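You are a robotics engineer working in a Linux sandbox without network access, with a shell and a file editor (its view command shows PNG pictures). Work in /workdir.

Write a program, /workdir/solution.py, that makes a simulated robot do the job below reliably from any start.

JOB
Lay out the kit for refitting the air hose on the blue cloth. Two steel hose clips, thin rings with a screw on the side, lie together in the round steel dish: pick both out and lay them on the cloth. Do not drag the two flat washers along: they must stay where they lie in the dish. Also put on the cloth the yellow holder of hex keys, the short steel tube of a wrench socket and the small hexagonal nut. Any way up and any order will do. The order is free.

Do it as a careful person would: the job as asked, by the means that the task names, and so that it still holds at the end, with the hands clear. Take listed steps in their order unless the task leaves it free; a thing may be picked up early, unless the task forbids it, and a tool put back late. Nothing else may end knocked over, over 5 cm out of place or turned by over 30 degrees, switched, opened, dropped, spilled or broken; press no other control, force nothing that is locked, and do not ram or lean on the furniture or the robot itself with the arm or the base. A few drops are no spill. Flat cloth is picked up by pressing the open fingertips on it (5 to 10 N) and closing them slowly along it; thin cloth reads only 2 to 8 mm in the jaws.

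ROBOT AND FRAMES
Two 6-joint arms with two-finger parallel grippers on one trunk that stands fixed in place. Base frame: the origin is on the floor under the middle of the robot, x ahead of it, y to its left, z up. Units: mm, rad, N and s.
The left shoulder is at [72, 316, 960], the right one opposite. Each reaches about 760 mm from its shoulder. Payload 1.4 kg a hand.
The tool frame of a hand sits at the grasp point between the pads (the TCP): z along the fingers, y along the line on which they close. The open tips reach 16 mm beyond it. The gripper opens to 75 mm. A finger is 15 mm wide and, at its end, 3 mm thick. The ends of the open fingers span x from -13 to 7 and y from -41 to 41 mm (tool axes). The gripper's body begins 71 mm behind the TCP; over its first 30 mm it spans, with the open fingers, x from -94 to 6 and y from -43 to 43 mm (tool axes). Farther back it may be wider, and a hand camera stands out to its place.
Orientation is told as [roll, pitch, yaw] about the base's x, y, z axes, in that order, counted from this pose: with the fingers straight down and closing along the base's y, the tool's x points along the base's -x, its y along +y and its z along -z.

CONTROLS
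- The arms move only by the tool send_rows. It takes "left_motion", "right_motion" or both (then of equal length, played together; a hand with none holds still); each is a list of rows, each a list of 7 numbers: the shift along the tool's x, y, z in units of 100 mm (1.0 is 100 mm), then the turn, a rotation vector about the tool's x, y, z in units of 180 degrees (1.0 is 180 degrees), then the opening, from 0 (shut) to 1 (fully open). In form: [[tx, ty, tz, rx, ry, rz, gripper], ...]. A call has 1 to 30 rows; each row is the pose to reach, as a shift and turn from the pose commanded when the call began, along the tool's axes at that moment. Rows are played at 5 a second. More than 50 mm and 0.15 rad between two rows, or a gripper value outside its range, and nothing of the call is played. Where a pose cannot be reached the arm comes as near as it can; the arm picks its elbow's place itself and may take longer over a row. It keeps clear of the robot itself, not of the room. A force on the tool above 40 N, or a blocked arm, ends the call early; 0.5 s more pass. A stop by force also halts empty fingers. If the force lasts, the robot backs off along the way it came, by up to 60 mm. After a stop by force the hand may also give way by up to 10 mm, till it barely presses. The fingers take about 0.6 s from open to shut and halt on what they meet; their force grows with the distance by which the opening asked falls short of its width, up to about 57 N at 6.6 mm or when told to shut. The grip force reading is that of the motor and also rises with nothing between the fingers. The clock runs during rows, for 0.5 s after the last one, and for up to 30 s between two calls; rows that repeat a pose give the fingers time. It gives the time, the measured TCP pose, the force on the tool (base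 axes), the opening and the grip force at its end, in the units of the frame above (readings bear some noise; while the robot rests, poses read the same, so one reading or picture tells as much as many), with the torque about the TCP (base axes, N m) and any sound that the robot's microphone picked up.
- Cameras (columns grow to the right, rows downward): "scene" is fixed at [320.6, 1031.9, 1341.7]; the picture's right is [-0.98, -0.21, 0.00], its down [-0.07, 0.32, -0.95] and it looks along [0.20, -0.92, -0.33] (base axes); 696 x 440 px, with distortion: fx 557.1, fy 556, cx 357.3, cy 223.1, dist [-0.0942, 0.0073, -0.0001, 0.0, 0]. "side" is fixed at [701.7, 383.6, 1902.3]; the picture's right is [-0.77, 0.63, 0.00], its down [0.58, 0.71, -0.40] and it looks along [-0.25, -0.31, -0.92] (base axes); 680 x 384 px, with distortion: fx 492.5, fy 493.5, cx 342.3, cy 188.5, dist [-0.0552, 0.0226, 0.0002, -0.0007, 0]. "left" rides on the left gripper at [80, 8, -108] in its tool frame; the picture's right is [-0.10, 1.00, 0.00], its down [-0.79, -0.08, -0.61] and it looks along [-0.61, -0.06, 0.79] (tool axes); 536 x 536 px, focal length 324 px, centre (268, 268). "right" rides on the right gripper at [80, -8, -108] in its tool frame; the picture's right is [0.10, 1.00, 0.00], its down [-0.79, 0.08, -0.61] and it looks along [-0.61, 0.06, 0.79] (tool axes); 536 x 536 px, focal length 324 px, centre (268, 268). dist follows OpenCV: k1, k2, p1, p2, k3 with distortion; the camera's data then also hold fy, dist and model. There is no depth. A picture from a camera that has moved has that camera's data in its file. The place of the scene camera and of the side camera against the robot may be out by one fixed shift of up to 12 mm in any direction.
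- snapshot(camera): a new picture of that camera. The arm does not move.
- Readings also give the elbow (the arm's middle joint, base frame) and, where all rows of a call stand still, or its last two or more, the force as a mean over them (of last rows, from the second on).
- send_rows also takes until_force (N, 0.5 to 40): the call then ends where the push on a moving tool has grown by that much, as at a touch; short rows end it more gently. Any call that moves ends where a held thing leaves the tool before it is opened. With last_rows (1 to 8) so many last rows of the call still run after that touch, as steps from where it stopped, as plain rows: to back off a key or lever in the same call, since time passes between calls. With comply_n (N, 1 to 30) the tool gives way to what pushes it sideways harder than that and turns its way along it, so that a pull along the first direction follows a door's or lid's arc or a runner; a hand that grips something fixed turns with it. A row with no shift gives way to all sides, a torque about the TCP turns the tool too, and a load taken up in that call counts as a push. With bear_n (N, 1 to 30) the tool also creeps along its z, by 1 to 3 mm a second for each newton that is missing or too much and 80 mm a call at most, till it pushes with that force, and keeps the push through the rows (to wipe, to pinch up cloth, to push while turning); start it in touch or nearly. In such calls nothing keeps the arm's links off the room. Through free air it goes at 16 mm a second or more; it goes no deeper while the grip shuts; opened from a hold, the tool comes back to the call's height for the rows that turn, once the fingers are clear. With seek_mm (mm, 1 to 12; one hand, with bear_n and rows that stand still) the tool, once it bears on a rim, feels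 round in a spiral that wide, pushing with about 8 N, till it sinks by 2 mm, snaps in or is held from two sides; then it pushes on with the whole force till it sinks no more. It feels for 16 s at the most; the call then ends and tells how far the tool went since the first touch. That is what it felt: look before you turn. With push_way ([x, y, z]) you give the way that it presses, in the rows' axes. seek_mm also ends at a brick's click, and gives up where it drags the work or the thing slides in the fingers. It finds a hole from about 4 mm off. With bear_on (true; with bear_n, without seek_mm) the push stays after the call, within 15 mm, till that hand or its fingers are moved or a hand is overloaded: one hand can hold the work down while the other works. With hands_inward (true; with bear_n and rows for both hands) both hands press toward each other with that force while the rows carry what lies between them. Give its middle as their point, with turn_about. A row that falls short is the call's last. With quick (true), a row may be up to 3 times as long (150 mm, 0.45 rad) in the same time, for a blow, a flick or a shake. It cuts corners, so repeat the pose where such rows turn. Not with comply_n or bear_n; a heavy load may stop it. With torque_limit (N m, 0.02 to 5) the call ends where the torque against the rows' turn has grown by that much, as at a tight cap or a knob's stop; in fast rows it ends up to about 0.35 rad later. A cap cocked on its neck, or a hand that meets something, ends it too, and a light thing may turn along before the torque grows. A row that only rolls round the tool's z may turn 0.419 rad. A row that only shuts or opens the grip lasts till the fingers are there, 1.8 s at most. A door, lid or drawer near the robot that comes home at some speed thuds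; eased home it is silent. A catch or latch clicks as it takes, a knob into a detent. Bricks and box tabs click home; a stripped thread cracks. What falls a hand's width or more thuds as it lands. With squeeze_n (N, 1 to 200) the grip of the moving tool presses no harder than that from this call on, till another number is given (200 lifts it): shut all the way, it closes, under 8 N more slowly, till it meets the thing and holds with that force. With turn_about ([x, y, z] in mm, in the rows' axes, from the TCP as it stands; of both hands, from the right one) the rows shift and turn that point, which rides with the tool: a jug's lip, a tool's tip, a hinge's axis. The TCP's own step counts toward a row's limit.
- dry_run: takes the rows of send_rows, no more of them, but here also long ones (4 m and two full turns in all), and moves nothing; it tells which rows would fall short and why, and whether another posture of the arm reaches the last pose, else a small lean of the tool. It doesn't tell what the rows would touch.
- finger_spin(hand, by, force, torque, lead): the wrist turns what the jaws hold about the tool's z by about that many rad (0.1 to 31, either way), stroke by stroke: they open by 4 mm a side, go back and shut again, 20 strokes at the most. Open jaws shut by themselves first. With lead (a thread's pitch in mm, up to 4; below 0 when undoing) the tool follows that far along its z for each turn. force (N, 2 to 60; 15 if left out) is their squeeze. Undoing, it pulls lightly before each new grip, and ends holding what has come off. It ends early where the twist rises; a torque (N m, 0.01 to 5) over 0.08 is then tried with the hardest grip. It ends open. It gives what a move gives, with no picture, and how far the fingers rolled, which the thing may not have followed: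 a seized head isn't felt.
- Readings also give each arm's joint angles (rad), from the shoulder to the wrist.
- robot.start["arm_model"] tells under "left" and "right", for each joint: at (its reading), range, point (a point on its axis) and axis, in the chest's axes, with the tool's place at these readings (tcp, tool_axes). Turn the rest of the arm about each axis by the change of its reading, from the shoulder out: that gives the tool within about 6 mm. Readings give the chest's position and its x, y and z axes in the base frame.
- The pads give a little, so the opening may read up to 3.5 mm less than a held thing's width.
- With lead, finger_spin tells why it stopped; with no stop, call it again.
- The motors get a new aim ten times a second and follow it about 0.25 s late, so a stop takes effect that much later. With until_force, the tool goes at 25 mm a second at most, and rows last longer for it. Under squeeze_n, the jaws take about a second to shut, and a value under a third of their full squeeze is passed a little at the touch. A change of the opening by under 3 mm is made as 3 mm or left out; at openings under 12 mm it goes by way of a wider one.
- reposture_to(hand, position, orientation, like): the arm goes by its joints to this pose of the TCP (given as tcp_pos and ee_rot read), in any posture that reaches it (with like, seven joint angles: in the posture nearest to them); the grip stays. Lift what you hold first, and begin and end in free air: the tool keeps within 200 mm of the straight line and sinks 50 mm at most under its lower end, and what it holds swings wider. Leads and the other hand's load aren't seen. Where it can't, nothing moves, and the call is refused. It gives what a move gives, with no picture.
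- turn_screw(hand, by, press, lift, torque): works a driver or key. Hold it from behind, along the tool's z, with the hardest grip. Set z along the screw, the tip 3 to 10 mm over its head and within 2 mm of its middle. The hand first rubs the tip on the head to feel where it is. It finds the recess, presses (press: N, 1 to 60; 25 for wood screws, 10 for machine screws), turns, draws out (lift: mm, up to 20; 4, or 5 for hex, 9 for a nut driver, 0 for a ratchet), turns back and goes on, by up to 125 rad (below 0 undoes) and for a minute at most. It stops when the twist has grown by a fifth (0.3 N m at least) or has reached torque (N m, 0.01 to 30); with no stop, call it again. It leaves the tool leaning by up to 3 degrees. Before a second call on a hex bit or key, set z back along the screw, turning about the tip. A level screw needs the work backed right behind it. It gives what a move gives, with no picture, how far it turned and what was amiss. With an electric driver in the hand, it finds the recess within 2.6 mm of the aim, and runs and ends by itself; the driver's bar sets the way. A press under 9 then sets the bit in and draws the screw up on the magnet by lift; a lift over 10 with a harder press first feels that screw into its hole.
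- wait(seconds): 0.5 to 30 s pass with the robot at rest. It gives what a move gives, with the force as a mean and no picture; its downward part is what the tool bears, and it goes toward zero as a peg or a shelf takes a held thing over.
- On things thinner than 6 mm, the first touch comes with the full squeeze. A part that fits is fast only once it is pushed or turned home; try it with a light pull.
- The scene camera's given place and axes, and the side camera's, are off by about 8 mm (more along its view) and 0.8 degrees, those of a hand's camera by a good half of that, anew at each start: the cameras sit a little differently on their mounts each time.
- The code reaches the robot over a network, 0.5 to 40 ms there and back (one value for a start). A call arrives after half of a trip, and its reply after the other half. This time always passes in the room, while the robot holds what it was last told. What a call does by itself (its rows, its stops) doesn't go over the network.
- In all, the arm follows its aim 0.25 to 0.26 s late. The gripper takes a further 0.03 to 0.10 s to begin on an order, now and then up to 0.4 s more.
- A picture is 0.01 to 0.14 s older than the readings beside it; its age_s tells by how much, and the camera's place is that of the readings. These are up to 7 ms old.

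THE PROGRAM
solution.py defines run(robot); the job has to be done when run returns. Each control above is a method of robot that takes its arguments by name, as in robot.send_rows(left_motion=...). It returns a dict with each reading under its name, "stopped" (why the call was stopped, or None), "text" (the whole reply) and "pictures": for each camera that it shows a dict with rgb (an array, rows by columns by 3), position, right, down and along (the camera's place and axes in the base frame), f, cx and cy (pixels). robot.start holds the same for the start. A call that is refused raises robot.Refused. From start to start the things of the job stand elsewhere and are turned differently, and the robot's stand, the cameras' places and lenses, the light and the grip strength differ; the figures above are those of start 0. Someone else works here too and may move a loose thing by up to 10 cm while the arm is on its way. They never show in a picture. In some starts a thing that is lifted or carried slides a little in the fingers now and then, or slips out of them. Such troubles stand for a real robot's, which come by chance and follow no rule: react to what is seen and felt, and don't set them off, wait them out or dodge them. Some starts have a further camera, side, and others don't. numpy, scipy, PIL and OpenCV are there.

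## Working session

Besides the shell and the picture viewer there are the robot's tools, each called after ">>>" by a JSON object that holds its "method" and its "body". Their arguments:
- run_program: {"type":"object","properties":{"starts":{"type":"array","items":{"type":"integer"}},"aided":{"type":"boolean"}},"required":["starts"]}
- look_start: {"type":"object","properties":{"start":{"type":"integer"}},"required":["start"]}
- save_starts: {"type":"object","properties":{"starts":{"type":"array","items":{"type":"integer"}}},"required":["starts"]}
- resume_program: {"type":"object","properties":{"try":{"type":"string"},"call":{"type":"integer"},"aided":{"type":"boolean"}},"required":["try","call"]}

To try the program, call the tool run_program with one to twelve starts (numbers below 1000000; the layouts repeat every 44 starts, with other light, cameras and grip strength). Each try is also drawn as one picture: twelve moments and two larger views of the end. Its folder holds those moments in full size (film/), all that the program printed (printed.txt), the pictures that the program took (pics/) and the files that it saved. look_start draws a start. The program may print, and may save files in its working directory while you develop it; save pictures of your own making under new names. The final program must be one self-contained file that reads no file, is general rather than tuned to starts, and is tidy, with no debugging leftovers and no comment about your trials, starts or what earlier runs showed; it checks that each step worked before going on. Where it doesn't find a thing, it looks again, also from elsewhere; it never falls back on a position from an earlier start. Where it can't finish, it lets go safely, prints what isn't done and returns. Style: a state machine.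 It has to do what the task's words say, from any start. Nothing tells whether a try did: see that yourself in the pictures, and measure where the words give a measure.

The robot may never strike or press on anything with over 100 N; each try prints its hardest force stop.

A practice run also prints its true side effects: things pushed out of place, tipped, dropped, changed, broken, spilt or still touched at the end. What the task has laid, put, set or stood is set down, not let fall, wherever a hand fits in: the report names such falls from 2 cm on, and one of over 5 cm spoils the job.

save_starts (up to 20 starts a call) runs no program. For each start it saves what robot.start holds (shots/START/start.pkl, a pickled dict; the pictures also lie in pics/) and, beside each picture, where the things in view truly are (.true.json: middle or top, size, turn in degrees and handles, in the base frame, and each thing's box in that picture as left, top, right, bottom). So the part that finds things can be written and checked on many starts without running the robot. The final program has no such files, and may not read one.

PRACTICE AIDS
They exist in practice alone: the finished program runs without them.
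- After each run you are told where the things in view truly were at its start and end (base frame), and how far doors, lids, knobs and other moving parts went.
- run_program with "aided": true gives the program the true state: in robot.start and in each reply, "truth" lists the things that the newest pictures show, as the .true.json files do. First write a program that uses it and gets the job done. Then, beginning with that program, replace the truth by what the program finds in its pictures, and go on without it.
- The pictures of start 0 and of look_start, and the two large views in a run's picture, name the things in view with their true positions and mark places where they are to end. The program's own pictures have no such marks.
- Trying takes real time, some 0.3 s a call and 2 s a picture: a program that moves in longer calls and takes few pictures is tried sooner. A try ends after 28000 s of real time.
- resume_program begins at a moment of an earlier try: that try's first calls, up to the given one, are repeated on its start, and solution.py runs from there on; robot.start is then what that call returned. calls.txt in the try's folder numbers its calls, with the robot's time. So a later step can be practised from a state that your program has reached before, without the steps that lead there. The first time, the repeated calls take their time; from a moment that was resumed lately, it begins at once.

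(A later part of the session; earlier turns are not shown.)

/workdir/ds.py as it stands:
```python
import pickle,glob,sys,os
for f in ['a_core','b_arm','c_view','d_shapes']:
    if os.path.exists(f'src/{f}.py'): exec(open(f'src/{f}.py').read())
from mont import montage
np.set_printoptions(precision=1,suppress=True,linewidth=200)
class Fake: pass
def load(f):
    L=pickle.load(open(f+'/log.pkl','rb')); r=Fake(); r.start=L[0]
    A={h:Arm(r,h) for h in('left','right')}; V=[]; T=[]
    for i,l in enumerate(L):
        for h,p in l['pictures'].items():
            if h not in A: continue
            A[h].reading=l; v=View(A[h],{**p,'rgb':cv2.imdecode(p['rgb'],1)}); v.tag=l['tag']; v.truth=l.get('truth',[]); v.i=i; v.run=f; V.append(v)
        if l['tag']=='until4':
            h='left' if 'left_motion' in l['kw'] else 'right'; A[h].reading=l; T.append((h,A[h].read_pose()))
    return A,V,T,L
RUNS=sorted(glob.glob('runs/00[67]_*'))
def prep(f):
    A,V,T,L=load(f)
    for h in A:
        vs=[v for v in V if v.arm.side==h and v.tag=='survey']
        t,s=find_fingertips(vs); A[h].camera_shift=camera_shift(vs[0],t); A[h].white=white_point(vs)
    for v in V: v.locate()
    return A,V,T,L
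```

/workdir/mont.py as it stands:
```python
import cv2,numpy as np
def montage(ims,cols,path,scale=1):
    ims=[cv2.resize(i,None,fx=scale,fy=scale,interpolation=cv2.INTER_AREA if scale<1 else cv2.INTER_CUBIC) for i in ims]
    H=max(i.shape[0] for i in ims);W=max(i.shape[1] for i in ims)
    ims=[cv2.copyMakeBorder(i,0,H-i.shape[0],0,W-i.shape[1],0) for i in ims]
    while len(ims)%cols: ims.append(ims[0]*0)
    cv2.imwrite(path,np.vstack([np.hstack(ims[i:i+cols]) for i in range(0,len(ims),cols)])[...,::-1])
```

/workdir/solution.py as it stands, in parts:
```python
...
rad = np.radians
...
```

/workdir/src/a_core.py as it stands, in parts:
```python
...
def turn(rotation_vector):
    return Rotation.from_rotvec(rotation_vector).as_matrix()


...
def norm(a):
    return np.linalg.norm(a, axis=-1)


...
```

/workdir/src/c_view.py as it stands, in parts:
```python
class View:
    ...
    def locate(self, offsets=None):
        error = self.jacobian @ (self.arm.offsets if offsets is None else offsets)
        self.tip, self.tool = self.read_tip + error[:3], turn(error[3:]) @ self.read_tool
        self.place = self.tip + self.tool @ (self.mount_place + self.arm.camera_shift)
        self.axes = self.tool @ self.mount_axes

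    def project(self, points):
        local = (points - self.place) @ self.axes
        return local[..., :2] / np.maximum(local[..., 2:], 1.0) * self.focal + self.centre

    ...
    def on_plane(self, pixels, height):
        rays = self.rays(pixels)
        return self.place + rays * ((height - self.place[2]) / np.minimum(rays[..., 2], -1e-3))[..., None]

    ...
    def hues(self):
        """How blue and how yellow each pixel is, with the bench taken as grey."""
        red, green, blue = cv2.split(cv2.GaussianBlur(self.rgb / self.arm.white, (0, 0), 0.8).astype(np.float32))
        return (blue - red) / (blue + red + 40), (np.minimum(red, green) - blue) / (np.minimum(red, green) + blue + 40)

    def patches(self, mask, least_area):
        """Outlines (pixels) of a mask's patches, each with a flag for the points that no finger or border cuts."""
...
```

View /workdir/start0/pics/000_side.png

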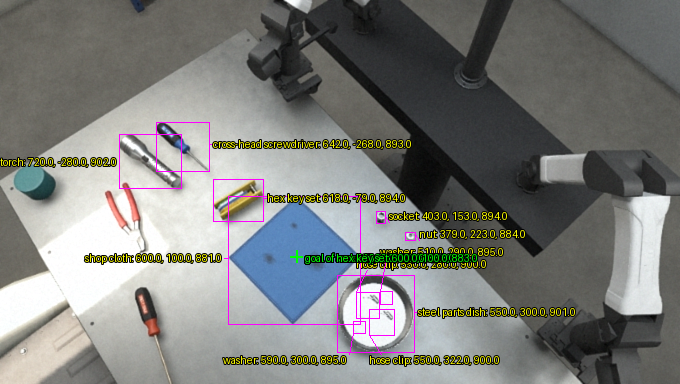

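```bash
cd /workdir; cat > t5.py <<'E'
from ds import *
A,V,T,L=prep('runs/007_start11')
for v in V: print(v.i,v.arm.side,v.tag,v.place,[t['name'] for t in v.truth][:0])
montage([v.rgb[::-1,::-1] for v in V if v.tag=='survey'],4,'mine/m.png',0.7)
montage([v.rgb[::-1,::-1] for v in V if v.tag!='survey'],4,'mine/m2.png',0.7)
print(L[0]['truth'])
E
python3 t5.py
```

```text
4 left survey [ 195.9  424.7 1142.9] []
6 left survey [ 242.8  309.4 1141. ] []
8 left survey [ 202.   190.4 1143.1] []
10 left survey [ 338.5  120.9 1099.3] []
12 left survey [ 392.9  304.6 1094.4] []
14 left survey [ 343.1  481.8 1100.3] []
16 left cloth [ 386.5  193.6 1114.1] []
18 left hose clip [ 413.8  289.9 1079.7] []
20 left hose clip [ 437.1  289.1 1055.2] []
22 left hose clip [ 439.4  288.7 1008.9] []
25 left nut [ 292.1  294.5 1063.4] []
27 left nut [ 303.   282.8 1031.2] []
29 left nut [302.8 280.8 988.5] []
32 left socket [ 269.7   89.8 1063.3] []
34 left socket [ 289.1   82.  1034. ] []
36 left socket [ 288.2   82.6 1006.4] []
43 right survey [ 198.2 -414.7 1143. ] []
45 right survey [ 241.7 -297.4 1142.7] []
47 right survey [ 195.8 -181.9 1144.8] []
49 right survey [ 330.7 -113.6 1099.8] []
51 right survey [ 391.2 -292.6 1097.7] []
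53 right survey [ 342.5 -469.6 1098. ] []
55 right cloth [ 388.7  -60.3 1075.8] []
57 right socket [ 280.2  -48.3 1053.4] []
59 right socket [ 296.1  -38.6 1036. ] []
61 right socket [ 297.6  -38.6 1012. ] []
64 right hex key set [ 439.6 -115.1 1027. ] []
66 right hex key set [ 478.7 -110.6  995.7] []
68 right hex key set [ 479.9 -110.6  969.3] []
[{'name': 'hose clip', 'centre': [550.0, 280.0, 900.0], 'size': [42.0, 49.0, 12.0], 'yaw': -90.0, 'tilt': 0, 'foot_top_z': [894.0, 906.0]}, {'name': 'shop cloth', 'centre': [600.0, 100.0, 881.0], 'corners': [[710.0, 11.0, 883.0], [689.0, 210.0, 881.0], [491.0, 188.0, 881.0], [513.0, -9.0, 881.0]], 'top_z': 883.0, 'own_corners': [[491.0, 188.0, 881.0], [513.0, -9.0, 881.0], [710.0, 11.0, 883.0], [689.0, 210.0, 881.0]], 'lies_open': 1.0}, {'name': 'hose clip', 'centre': [550.0, 322.0, 900.0], 'size': [42.0, 49.0, 12.0], 'yaw': -90.0, 'tilt': 0, 'foot_top_z': [894.0, 906.0]}, {'name': 'nut', 'centre': [385.0, 192.0, 884.0], 'size': [19.0, 16.0, 8.0], 'yaw': 129.0, 'tilt': 0, 'foot_top_z': [880.0, 888.0]}, {'name': 'socket', 'centre': [395.0, 26.0, 894.0], 'size': [19.0, 18.0, 28.0], 'yaw': 165.0, 'tilt': 0, 'foot_top_z': [880.0, 908.0]}, {'name': 'hex key set', 'centre': [623.0, -106.0, 894.0], 'size': [105.0, 36.0, 28.0], 'yaw': 132.0, 'tilt': 0, 'foot_top_z': [880.0, 908.0]}, {'name': 'washer', 'centre': [590.0, 300.0, 895.0], 'size': [24.0, 24.0, 3.0], 'yaw': -90.0, 'tilt': 0, 'foot_top_z': [894.0, 897.0]}, {'name': 'washer', 'centre': [510.0, 290.0, 895.0], 'size': [24.0, 24.0, 3.0], 'yaw': -90.0, 'tilt': 0, 'foot_top_z': [894.0, 897.0]}, {'name': 'cross-head screwdriver', 'centre': [642.0, -268.0, 893.0], 'size': [178.0, 31.0, 27.0], 'yaw': -82.0, 'tilt': 0, 'foot_top_z': [880.0, 907.0]}, {'name': 'steel parts dish', 'centre':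 [550.0, 300.0, 901.0], 'size': [150.0, 146.0, 42.0], 'yaw': -90.0, 'tilt': 0, 'foot_top_z': [880.0, 922.0]}, {'name': 'lid', 'centre': [530.0, -220.0, 537.0], 'size': [40.0, 40.0, 22.0], 'yaw': -80.0, 'tilt': 0, 'foot_top_z': [526.0, 548.0]}, {'name': 'data key', 'centre': [681.0, 600.0, 907.0], 'handles': [[681.0, 600.0, 909.0]], 'moves': 'slides', 'axis': [0.0, 0.0, -1.0], 'now': -0.0, 'shut_open': [0.0, 2.0]}, {'name': 'torch', 'centre': [720.0, -280.0, 902.0], 'size': [167.0, 44.0, 44.0], 'yaw': -78.0, 'tilt': 0, 'foot_top_z': [880.0, 924.0], 'handles': [[714.0, -257.0, 898.0]]}, {'name': 'erase key', 'centre': [711.0, 583.0, 907.0], 'handles': [[711.0, 583.0, 909.0]], 'moves': 'slides', 'axis': [0.0, 0.0, -1.0], 'now': -0.0, 'shut_open': [0.0, 2.0]}, {'name': 'read key', 'centre': [711.0, 617.0, 907.0], 'handles': [[711.0, 617.0, 909.0]], 'moves': 'slides', 'axis': [0.0, 0.0, -1.0], 'now': -0.0, 'shut_open': [0.0, 2.0]}, {'name': 'fault code reader', 'centre': [723.0, 600.0, 891.0], 'size': [80.0, 140.0, 23.0], 'yaw': -90.0, 'tilt': 0, 'foot_top_z': [880.0, 903.0]}, {'name': 'code reader cord', 'centre': [771.0, 724.0, 884.0], 'corners': [[913.0, 770.0, 891.0], [636.0, 810.0, 883.0], [637.0, 727.0, 883.0], [857.0, 605.0, 884.0]], 'top_z': 892.0}, {'name': 'pliers', 'centre': [838.0, -200.0, 888.0], 'size': [173.0, 40.0, 16.0], 'yaw': 80.0, 'tilt': 1, 'foot_top_z': [878.0, 897.0], 'handles': [[823.0, -239.0, 887.0]]}]
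```

View /workdir/mine/m.png

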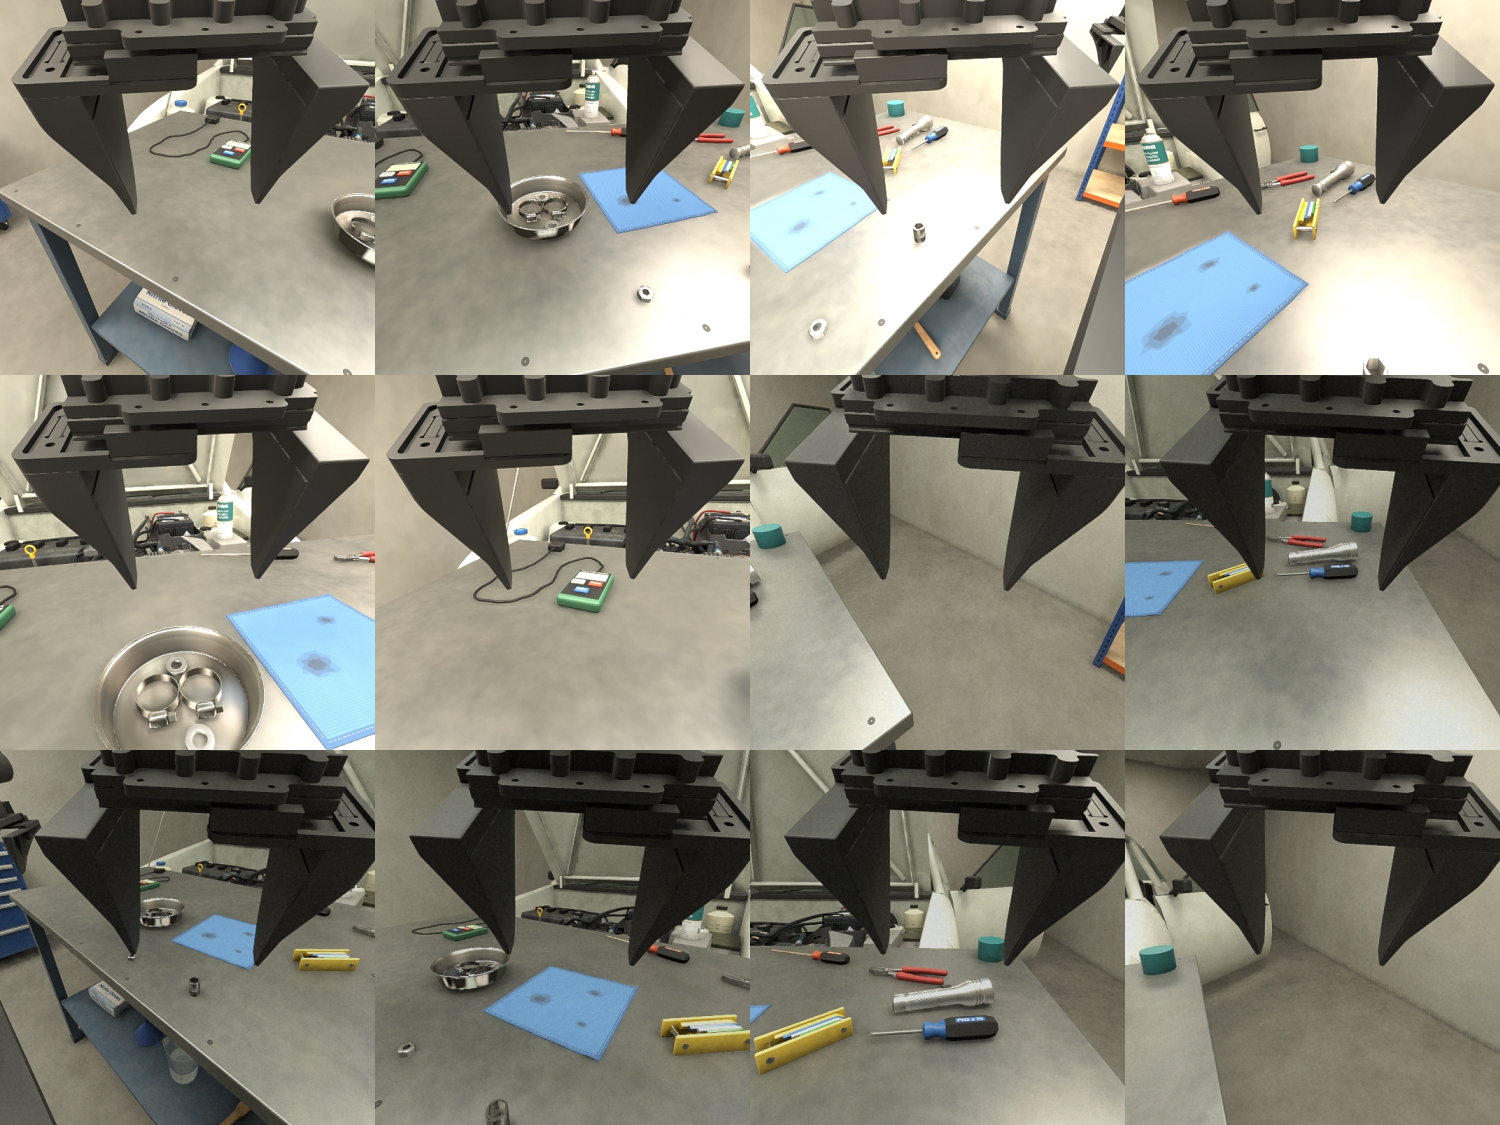

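View /workdir/mine/m2.png

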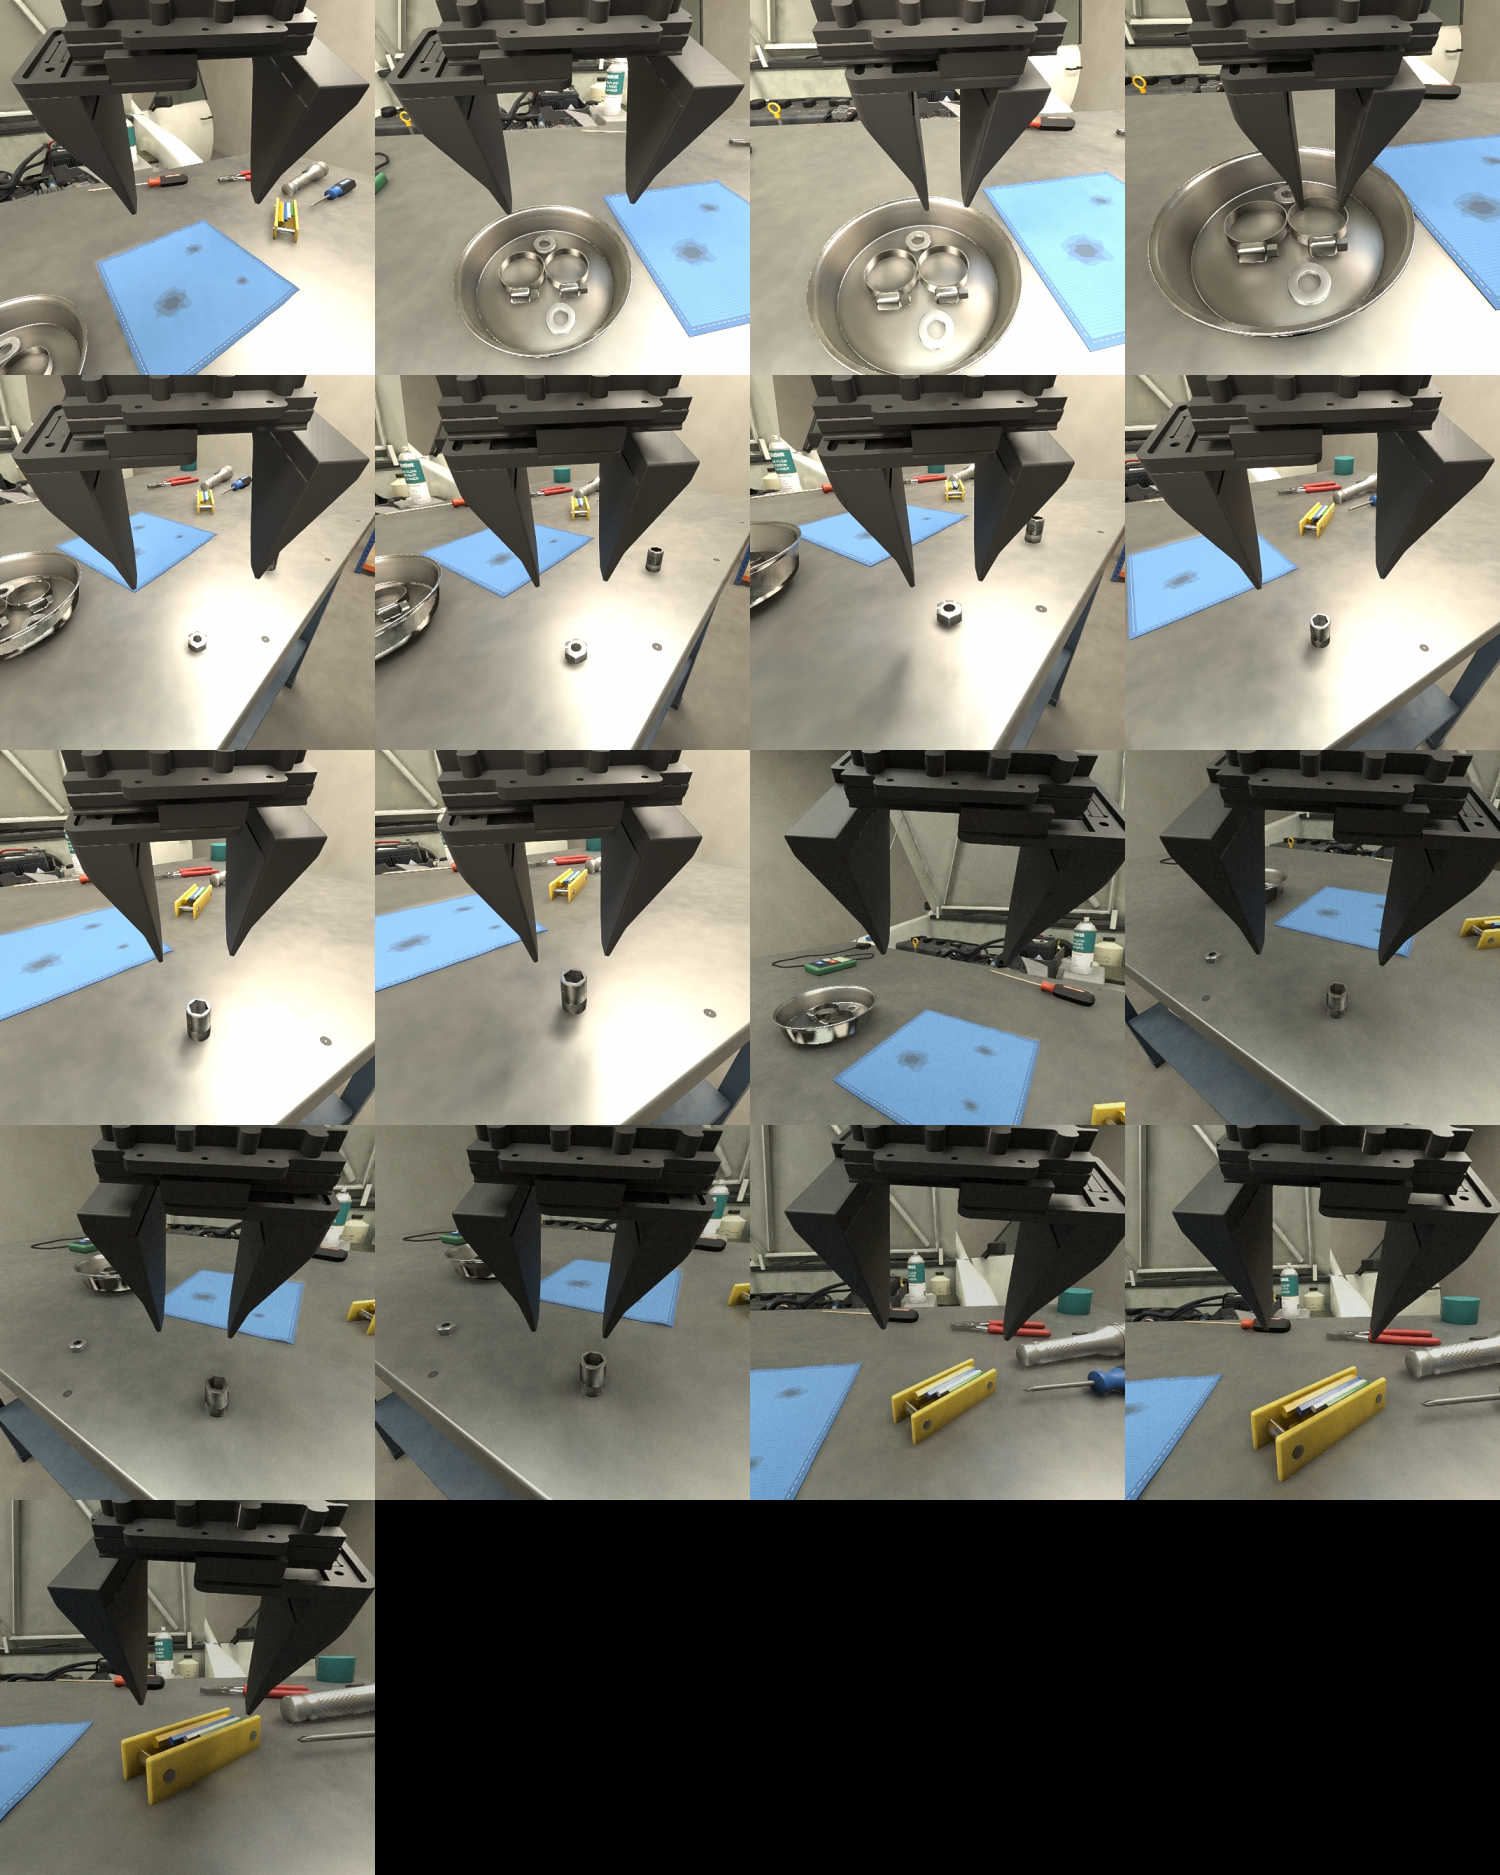

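```bash
cd /workdir; cat > t6.py <<'E'
from ds import *
for f in RUNS:
    L=pickle.load(open(f+'/log.pkl','rb'))
    for i,l in enumerate(L):
        if l['tag']=='until4':
            h='left' if 'left_motion' in l['kw'] else 'right'
            print(f[5:],h,np.array(l[h+'_tcp_pos']),np.array(L[i-1][h+'_tcp_pos']),np.array(L[i-1][h+'_contact_force']),np.array(l[h+'_contact_force']),str(l['stopped'])[:70])
E
python3 t6.py
```

```text
006_start0 left [415.1 477.1 901.2] [415.5 477.  901.9] [-4.6 -3.7 -1.6] [-1.3 -1.1 -0.6] stopped in row 2 (left hand): the force on the tool changed by as much
006_start0 right [ 414.7 -497.   899.5] [ 414.3 -497.6  899.7] [-5.1  3.5 -1.5] [-2.7  1.  -0.6] stopped in row 3 (right hand): the force on the tool changed by as muc
006_start2 left [419.5 479.1 908.3] [417.3 477.7 911.1] [-3.4 -2.5 -0.6] [-0.9 -0.7  0.3] stopped in row 4 (left hand): the force on the tool changed by as much
006_start2 right [ 536.3 -400.3  902.5] [ 537.2 -399.9  900.6] [-9.4  2.   5.5] [0.5 0.2 1.3] stopped in row 3 (right hand): the force on the tool changed by as muc
006_start4 left [416.6 478.9 889.7] [415.5 478.1 916.7] [ 4.6  0.3 -0.1] [-2.7 -1.4  0.3] stopped in row 9 (left hand): the force on the tool changed by as much
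006_start4 right [ 415.4 -300.7  894.6] [ 412.7 -301.1  915.1] [-1.4 -1.  -2.4] [-1.7  0.  -0.5] stopped in row 8 (right hand): the force on the tool changed by as muc
007_start11 left [418.1 479.9 899.8] [419.5 479.9 921.8] [1.4 0.5 2.5] [-3.2 -2.6 -0.9] stopped in row 7 (left hand): the force on the tool changed by as much
007_start11 right [ 412.4 -500.3  914.5] [ 413.1 -501.9  918.8] [0.4 0.3 3.4] [-0.1  0.1 -1.7] stopped in row 2 (right hand): the force on the tool changed by as muc
007_start12 left [417.3 479.3 902.3] [417.9 479.7 921.5] [0.  0.8 2.1] [ 0.  -0.3  0.6] stopped in row 6 (left hand): the force on the tool changed by as much
007_start12 right [ 417.2 -500.2  898.8] [ 415.5 -498.8  922.5] [-1.4  1.1  1.8] [ 1.8 -0.9  1.6] stopped in row 7 (right hand): the force on the tool changed by as muc
007_start24 left [418.5 478.8 894.1] [418.7 479.2 921.9] [ 0.5 -0.1  2.5] [-2.7 -1.2 -0.8] stopped in row 8 (left hand): the force on the tool changed by as much
007_start24 right [ 424.7 -498.7  915.6] [ 419.7 -496.   922. ] [ 4.  -2.6  1.5] [ 0.5 -1.   1.5] stopped in row 5 (right hand): the force on the tool changed by as muc
007_start25 left [418.3 478.8 894.6] [418.2 478.4 923. ] [1.2 0.5 2.1] [ 1.8 -0.3 -0.1] stopped in row 7 (left hand): the force on the tool changed by as much
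007_start25 right [ 415.2 -499.7  902.3] [ 416.6 -500.5  922. ] [ 3.7 -1.2  2.4] [ 2.3 -1.4  1.2] stopped in row 6 (right hand): the force on the tool changed by as muc
007_start3 left [417.7 479.7 893.2] [417.2 479.  921.9] [2.2 0.9 3.2] [-2.2 -1.1 -0.7] stopped in row 8 (left hand): the force on the tool changed by as much
007_start3 right [ 416.4 -319.6  893.8] [ 418.2 -319.5  918.1] [ 1.  -0.1  1.6] [-0.3 -0.4  0.4] stopped in row 7 (right hand): the force on the tool changed by as muc
007_start30 left [417.1 319.7 891.4] [418.6 319.5 921.5] [ 2.3 -1.1  3.3] [-2.4  0.9 -0.2] stopped in row 8 (left hand): the force on the tool changed by as much
007_start30 right [ 415.6 -500.1  881.4] [ 415.9 -500.4  921. ] [0.1 0.2 2.3] [0.3 0.  2.2] None
007_start39 left [417.9 476.8 897.8] [420.5 478.2 920.6] [4.9 3.1 2.3] [-1.5 -0.1  0.6] stopped in row 7 (left hand): the force on the tool changed by as much
007_start39 right [ 418.1 -498.2  900.9] [ 418.7 -497.6  925.5] [0.6 0.5 2.6] [-2.8  1.9 -1.6] stopped in row 7 (right hand): the force on the tool changed by as muc
007_start5 left [535.7 477.9 919.8] [539.5 478.5 924. ] [6.4 2.8 2.3] [-4.9 -2.  -2.2] stopped in row 2 (left hand): the force on the tool changed by as much
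007_start5 right [ 419.6 -502.6  890. ] [ 415.9 -499.9  923.9] [0.8 0.6 2.1] [ 0.8 -0.3 -1. ] stopped in row 8 (right hand): the force on the tool changed by as muc
007_start7 left [416.9 477.8 896.7] [420.  479.2 922.5] [ 1.6 -0.7  2.5] [-2.6 -0.7  0.2] stopped in row 7 (left hand): the force on the tool changed by as much
007_start7 right [ 417.6 -500.2  895.4] [ 417.5 -499.4  922.8] [ 3.1 -2.1  2.6] [ 1.5 -0.3  1.4] stopped in row 7 (right hand): the force on the tool changed by as muc
007_start8 left [417.4 479.9 906.2] [417.9 480.5 921.9] [ 0.6 -0.2  2.2] [1.8 2.  0. ] stopped in row 5 (left hand): the force on the tool changed by as much
007_start8 right [ 415.6 -181.4  894.9] [ 418.2 -180.5  919.3] [1.1 1.  1.6] [-1.4 -0.4  0.1] stopped in row 7 (right hand): the force on the tool changed by as muc
```

```bash
cd /workdir; cat > t7.py <<'E'
from ds import *
import pickle
ims={k:[] for k in('hose clip','nut','socket','hex key set')}
for f in RUNS:
    A,V,T,L=prep(f)
    for k in ims:
        vs=[v for v in V if v.tag==k]
        for v in vs[2::3][:1]:
            ts=[t for t in v.truth if t['name']==k]
            if not ts: continue
            p=v.project(np.mean([t['centre'] for t in ts],0)); R={'hose clip':110,'nut':55,'socket':55,'hex key set':110}[k]
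            c=cv2.getRectSubPix(v.rgb,(2*R,2*R),tuple(map(float,p)))[::-1,::-1]
            ims[k].append(cv2.resize(c,(440,440),interpolation=cv2.INTER_CUBIC))
montage(ims['hose clip'][:9],3,'mine/m.png',1.2)
montage(ims['nut'][:10]+ims['socket'][:10],5,'mine/m2.png',0.7)
E
python3 t7.py
```

```text
(no output)
```

View /workdir/mine/m.png

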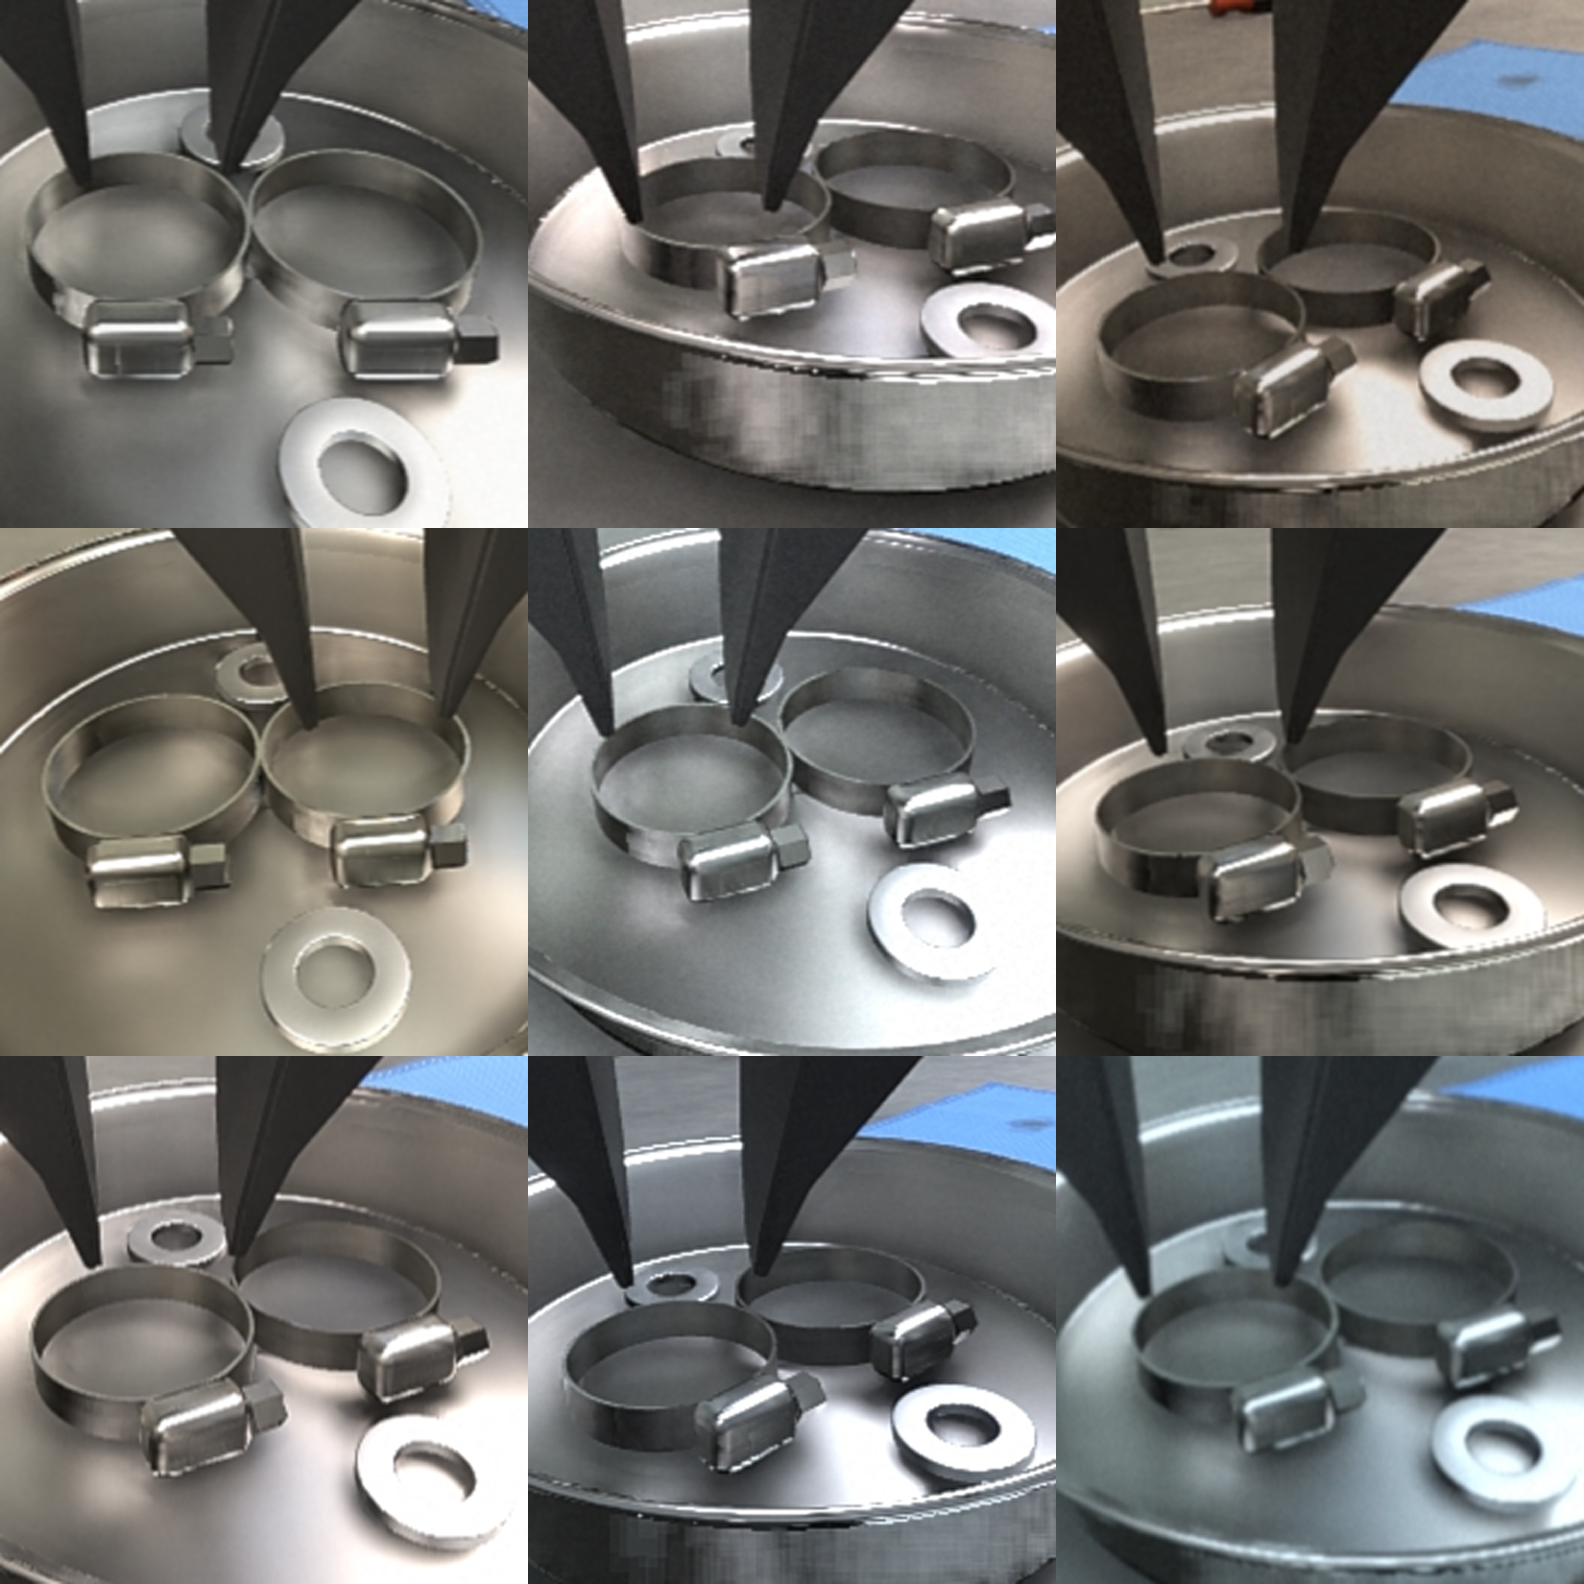

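View /workdir/mine/m2.png

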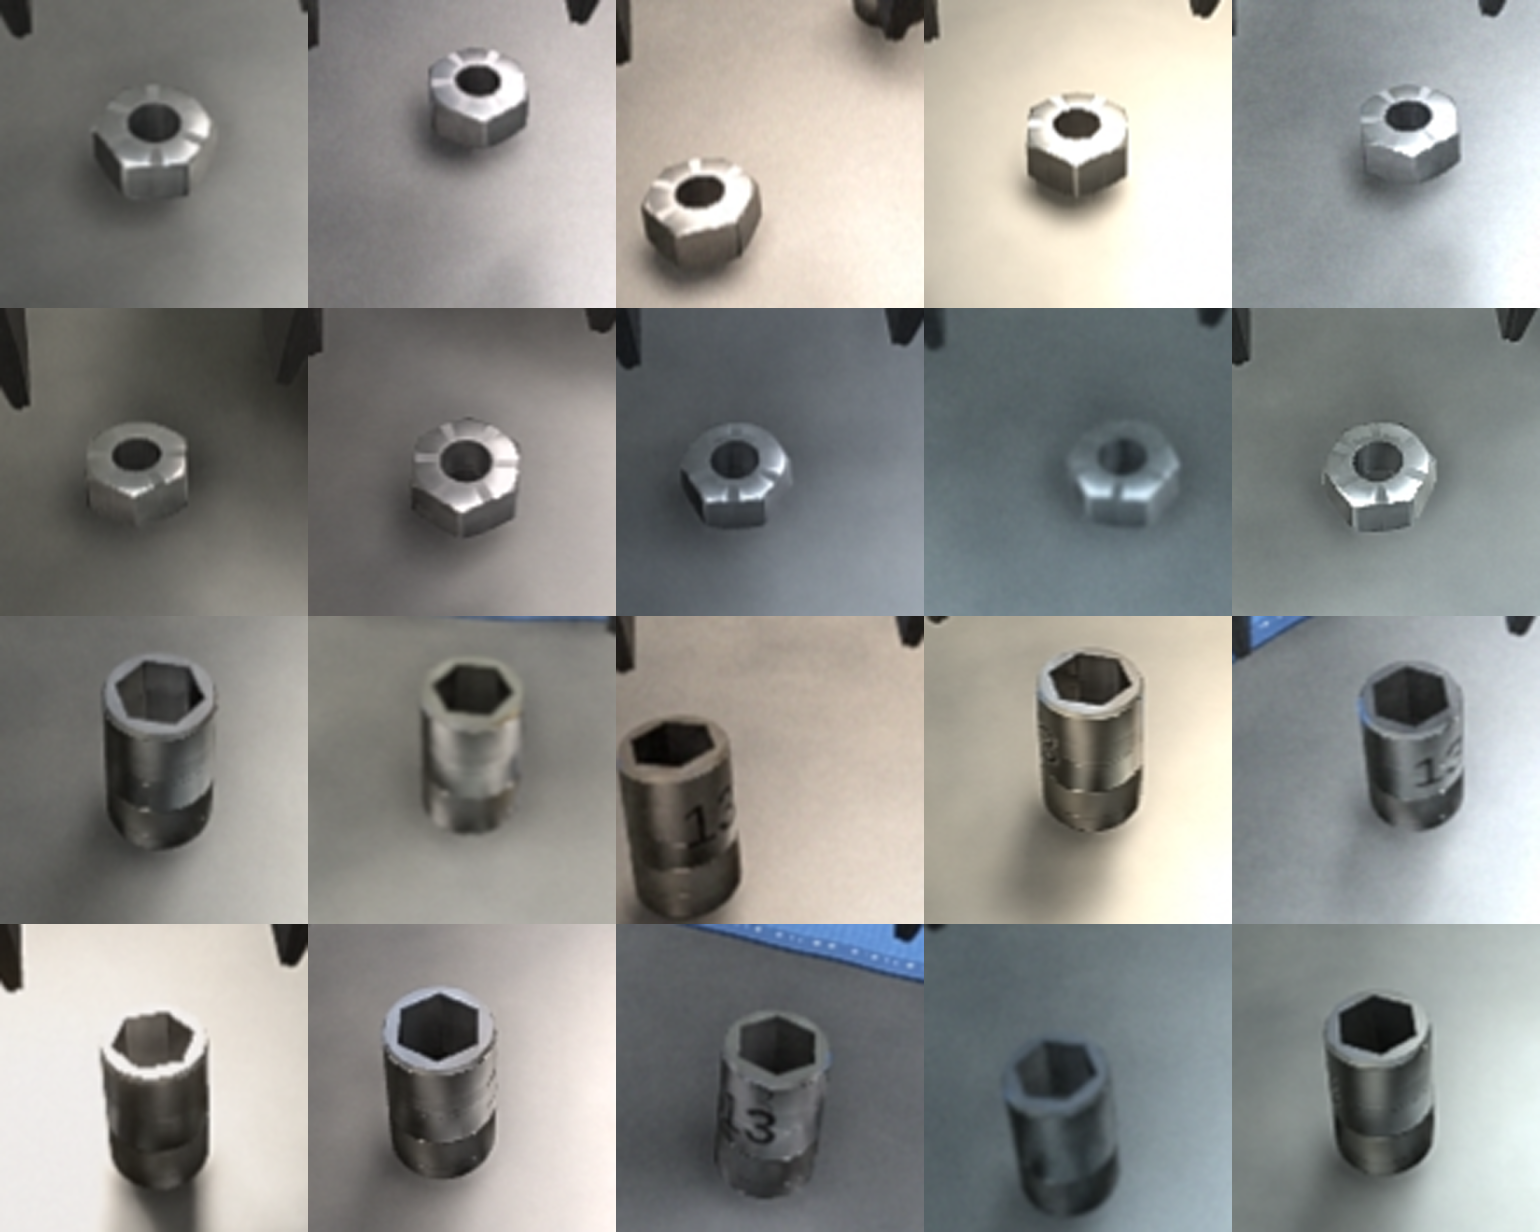

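```bash
cd /workdir; cat > t8.py <<'E'
from ds import *
def edge_res(v,pts,C):
    X=(C-v.place)@v.axes
    N=np.cross(X,np.roll(X,-1,0)); N/=norm(N[:,:2])[:,None]
    d=np.c_[(pts-v.centre),np.full(len(pts),v.focal)]@N.T
    d*=np.sign(np.r_[v.project(C.mean(0))-v.centre,v.focal]@N.T)
    return d.min(1)
ALL=[];ims=[]
for f in RUNS[:8]:
    A,V,T,L=prep(f)
    cl=[t for t in L[0]['truth'] if t['name']=='shop cloth'][0]; C=np.array(cl['corners']); C[:,2]=881.5
    for h,a in A.items():
        obs=[]
        for v in V:
            if v.arm is not a: continue
            pts=[c[ok] for c,ok in v.patches(v.hues[0]>0.12,300) if norm(np.median(v.on_plane(c,881),0)[:2]-C.mean(0)[:2])<130]
            if pts:
                pts=np.vstack(pts); obs.append((v,pts[::16])); v.m0=v.mount_axes; v.f0=v.focal
        sig=rad([1,1,1,2,2,2]); line=f[5:]+' '+h+' '+str(len(obs))
        for mode in range(3):
            def res(x):
                r=[]
                for v,p in obs:
                    v.mount_axes=turn(x[6:9]*rad(0.5)*(mode>0))@v.m0
                    v.focal=v.f0*(1+0.01*x[9]*(mode>1))
                    v.locate(x[:6]*sig); r.append(edge_res(v,p,C)+x[10])
                return np.r_[np.concatenate(r)/1.5,x]
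            r=least_squares(res,np.zeros(11),loss='soft_l1')
            r=least_squares(res,r.x,loss='cauchy')
            line+=' | %.2f'%(np.median(np.abs(r.fun[:-11]))*1.5)
        print(line,np.degrees(r.x[:6]*sig),r.x[6:9]*.5,r.x[9:], np.array([np.median(np.abs(edge_res(v,p,C)+r.x[10])) for v,p in obs if len(p)]))
        if len(ims)<16 and h=='left' and f.endswith('start11'):
            for v,p in obs:
                im=v.rgb.copy(); cv2.polylines(im,[(v.project(C)*16).astype(np.int32)],True,(255,0,0),1,cv2.LINE_AA,4)
                for q in p: cv2.circle(im,tuple(map(int,q)),1,(0,255,0),-1)
                ims.append(im[::-1,::-1])
montage(ims[:12],4,'mine/m.png',0.8)
E
python3 t8.py
```

```text
006_start0 left 14 | 0.64 | 0.65 | 0.61 [ 0.3 -0.2  0.4 -0.3  1.1  0.4] [-0.2  0.9 -0.3] [-1.6  1.5] [0.7 0.8 0.8 0.6 0.4 0.5 1.  2.2 0.5 0.4 0.3 0.6 0.5 0.6]
006_start0 right 7 | 0.80 | 0.74 | 0.69 [ 0.3 -0.2  0.5 -0.5 -0.1  3. ] [ 2.2  0.1 -0.1] [-2.   1.5] [1.5 0.5 0.8 0.7 0.3 1.1 1.8]
006_start2 left 8 | 1.37 | 1.24 | 1.04 [ 1.7  0.7 -0.2  1.6  1.9 -3.1] [0.  1.7 0.1] [-2.1  0.2] [4.2 0.6 0.7 0.8 0.7 2.3 3.6 7.1]
006_start2 right 14 | 1.05 | 0.81 | 0.83 [ 0.2 -0.4  0.6  1.6 -3.  -5.1] [1.4 0.  4.8] [0.2 2.9] [1.1 2.  2.  0.8 0.9 1.2 0.8 5.2 0.7 0.4 0.5 1.  0.5 0.7]
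006_start4 left 13 | 1.06 | 0.91 | 0.88 [-0.3  1.8 -2.6 -0.5 -0.1 -4.1] [-0.4 -1.9  4.1] [-0.4 -1.7] [1.1 0.7 0.9 1.5 1.  0.9 0.9 0.7 0.9 0.8 0.5 0.9 0.6]
006_start4 right 11 | 0.49 | 0.48 | 0.43 [ 0.5  0.9 -1.4  0.2  1.6  2.7] [ 0.2 -0.1 -0.5] [-0.8 -0.4] [0.5 0.3 1.1 0.3 0.4 0.7 0.5 0.8 0.4 0.4 0.4]
007_start11 left 14 | 0.83 | 0.82 | 0.64 [ 0.4 -0.3  0.4  0.3  1.1  1.3] [0.2 0.3 0.2] [-1.1  1.7] [0.6 0.6 0.9 0.3 0.9 0.1 0.9 2.6 0.5 0.3 0.4 1.  1.1 1.3]
007_start11 right 10 | 2.11 | 2.32 | 2.85 [ -4.7  -7.2  17.4 -17.9 -13.3  17.1] [ 10.5  -1.8 -16.6] [-6.5  1.8] [0.9 2.8 2.3 9.3 5.8 3.4 7.  0.5 0.6 3.3]
007_start12 left 14 | 1.19 | 1.02 | 0.97 [ 0.   0.2 -0.6  1.6 -1.1  5.8] [ 2.   0.3 -0.7] [0.4 1.6] [0.6 4.  0.5 2.8 0.6 2.4 2.1 1.5 0.4 0.9 0.4 0.5 1.1 0.9]
007_start12 right 8 | 0.94 | 0.91 | 0.88 [-0.2 -0.1  0.2  0.3  0.7  3.4] [ 0.1 -0.3  0. ] [-1.   1.5] [1.8 0.6 1.1 0.8 0.6 0.6 2.4 0.8]
007_start24 left 13 | 1.40 | 1.26 | 0.87 [ 0.4  0.7 -1.  -0.4  1.1  0.3] [-0.4 -0.6  1.7] [-1.3 -0.1] [ 1.   0.4  0.6  0.7  0.9  1.4  1.6  2.5  1.7 10.7  0.9  0.7  1.4]
007_start24 right 13 | 3.20 | 2.84 | 2.55 [-2.7  3.4 -6.9  8.7  1.2 -0.1] [-5.6  2.1  0.3] [1.1 5.7] [ 0.2  4.8  3.4  1.8  2.4  1.1  1.5 37.3  1.5  3.3 15.9  0.3  7.8]
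007_start25 left 14 | 1.02 | 0.89 | 0.73 [ 0.8  0.6 -0.6 -0.9  1.6 -1.3] [-0.4  0.2  2.4] [-0.8 -0.2] [1.2 0.4 1.  1.  0.7 1.  1.7 4.7 0.4 0.6 1.4 0.3 0.3 0.3]
007_start25 right 11 | 0.81 | 0.78 | 0.75 [ 0.2 -0.4  0.2  0.5  1.6 -1. ] [-0.1  0.3 -1.9] [-1.1  2.1] [0.9 0.4 0.8 0.4 0.6 1.5 0.6 1.  0.7 1.8 0.9]
007_start3 left 10 | 1.02 | 0.79 | 0.69 [ 0.1  0.4 -0.3 -1.4 -0.9 -5.5] [ 0.1 -0.1  4.8] [-1.1 -0.6] [1.6 0.4 1.1 0.4 0.8 0.7 1.1 0.4 1.  0.4]
007_start3 right 15 | 0.67 | 0.52 | 0.48 [ 0.8  0.3 -0.4 -0.7  0.8 -1.9] [ 0.3 -0.8  1.1] [-1.2 -0.2] [0.7 0.3 0.6 0.4 0.4 1.7 0.3 0.8 0.9 0.4 0.4 0.5 1.  0.5 0.4]
```

```bash
cd /workdir; cat > t9.py <<'E'
from ds import *
ims=[]
for f,h in (('runs/007_start11','right'),('runs/007_start24','right')):
    A,V,T,L=prep(f)
    cl=[t for t in L[0]['truth'] if t['name']=='shop cloth'][0]; C=np.array(cl['corners']); C[:,2]=881.5
    print(A[h].white, A[h].camera_shift)
    k=0
    for v in V:
        if v.arm.side!=h: continue
        pts=[c[ok] for c,ok in v.patches(v.hues[0]>0.12,300) if norm(np.median(v.on_plane(c,881),0)[:2]-C.mean(0)[:2])<130]
        if not pts: continue
        im=v.rgb.copy(); cv2.polylines(im,[(v.project(C)*16).astype(np.int32)],True,(255,0,0),1,cv2.LINE_AA,4)
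        for q in np.vstack(pts)[::4]: cv2.circle(im,tuple(map(int,q)),1,(0,255,0),-1)
        k+=1
        if k<=8: ims.append(im[::-1,::-1][130:])
montage(ims,4,'mine/m.png',0.75)
E
python3 t9.py
```

```text
[1.  1.  0.9] [3.6 5.  2.2]
[1. 1. 1.] [0.1 0.7 7. ]
```

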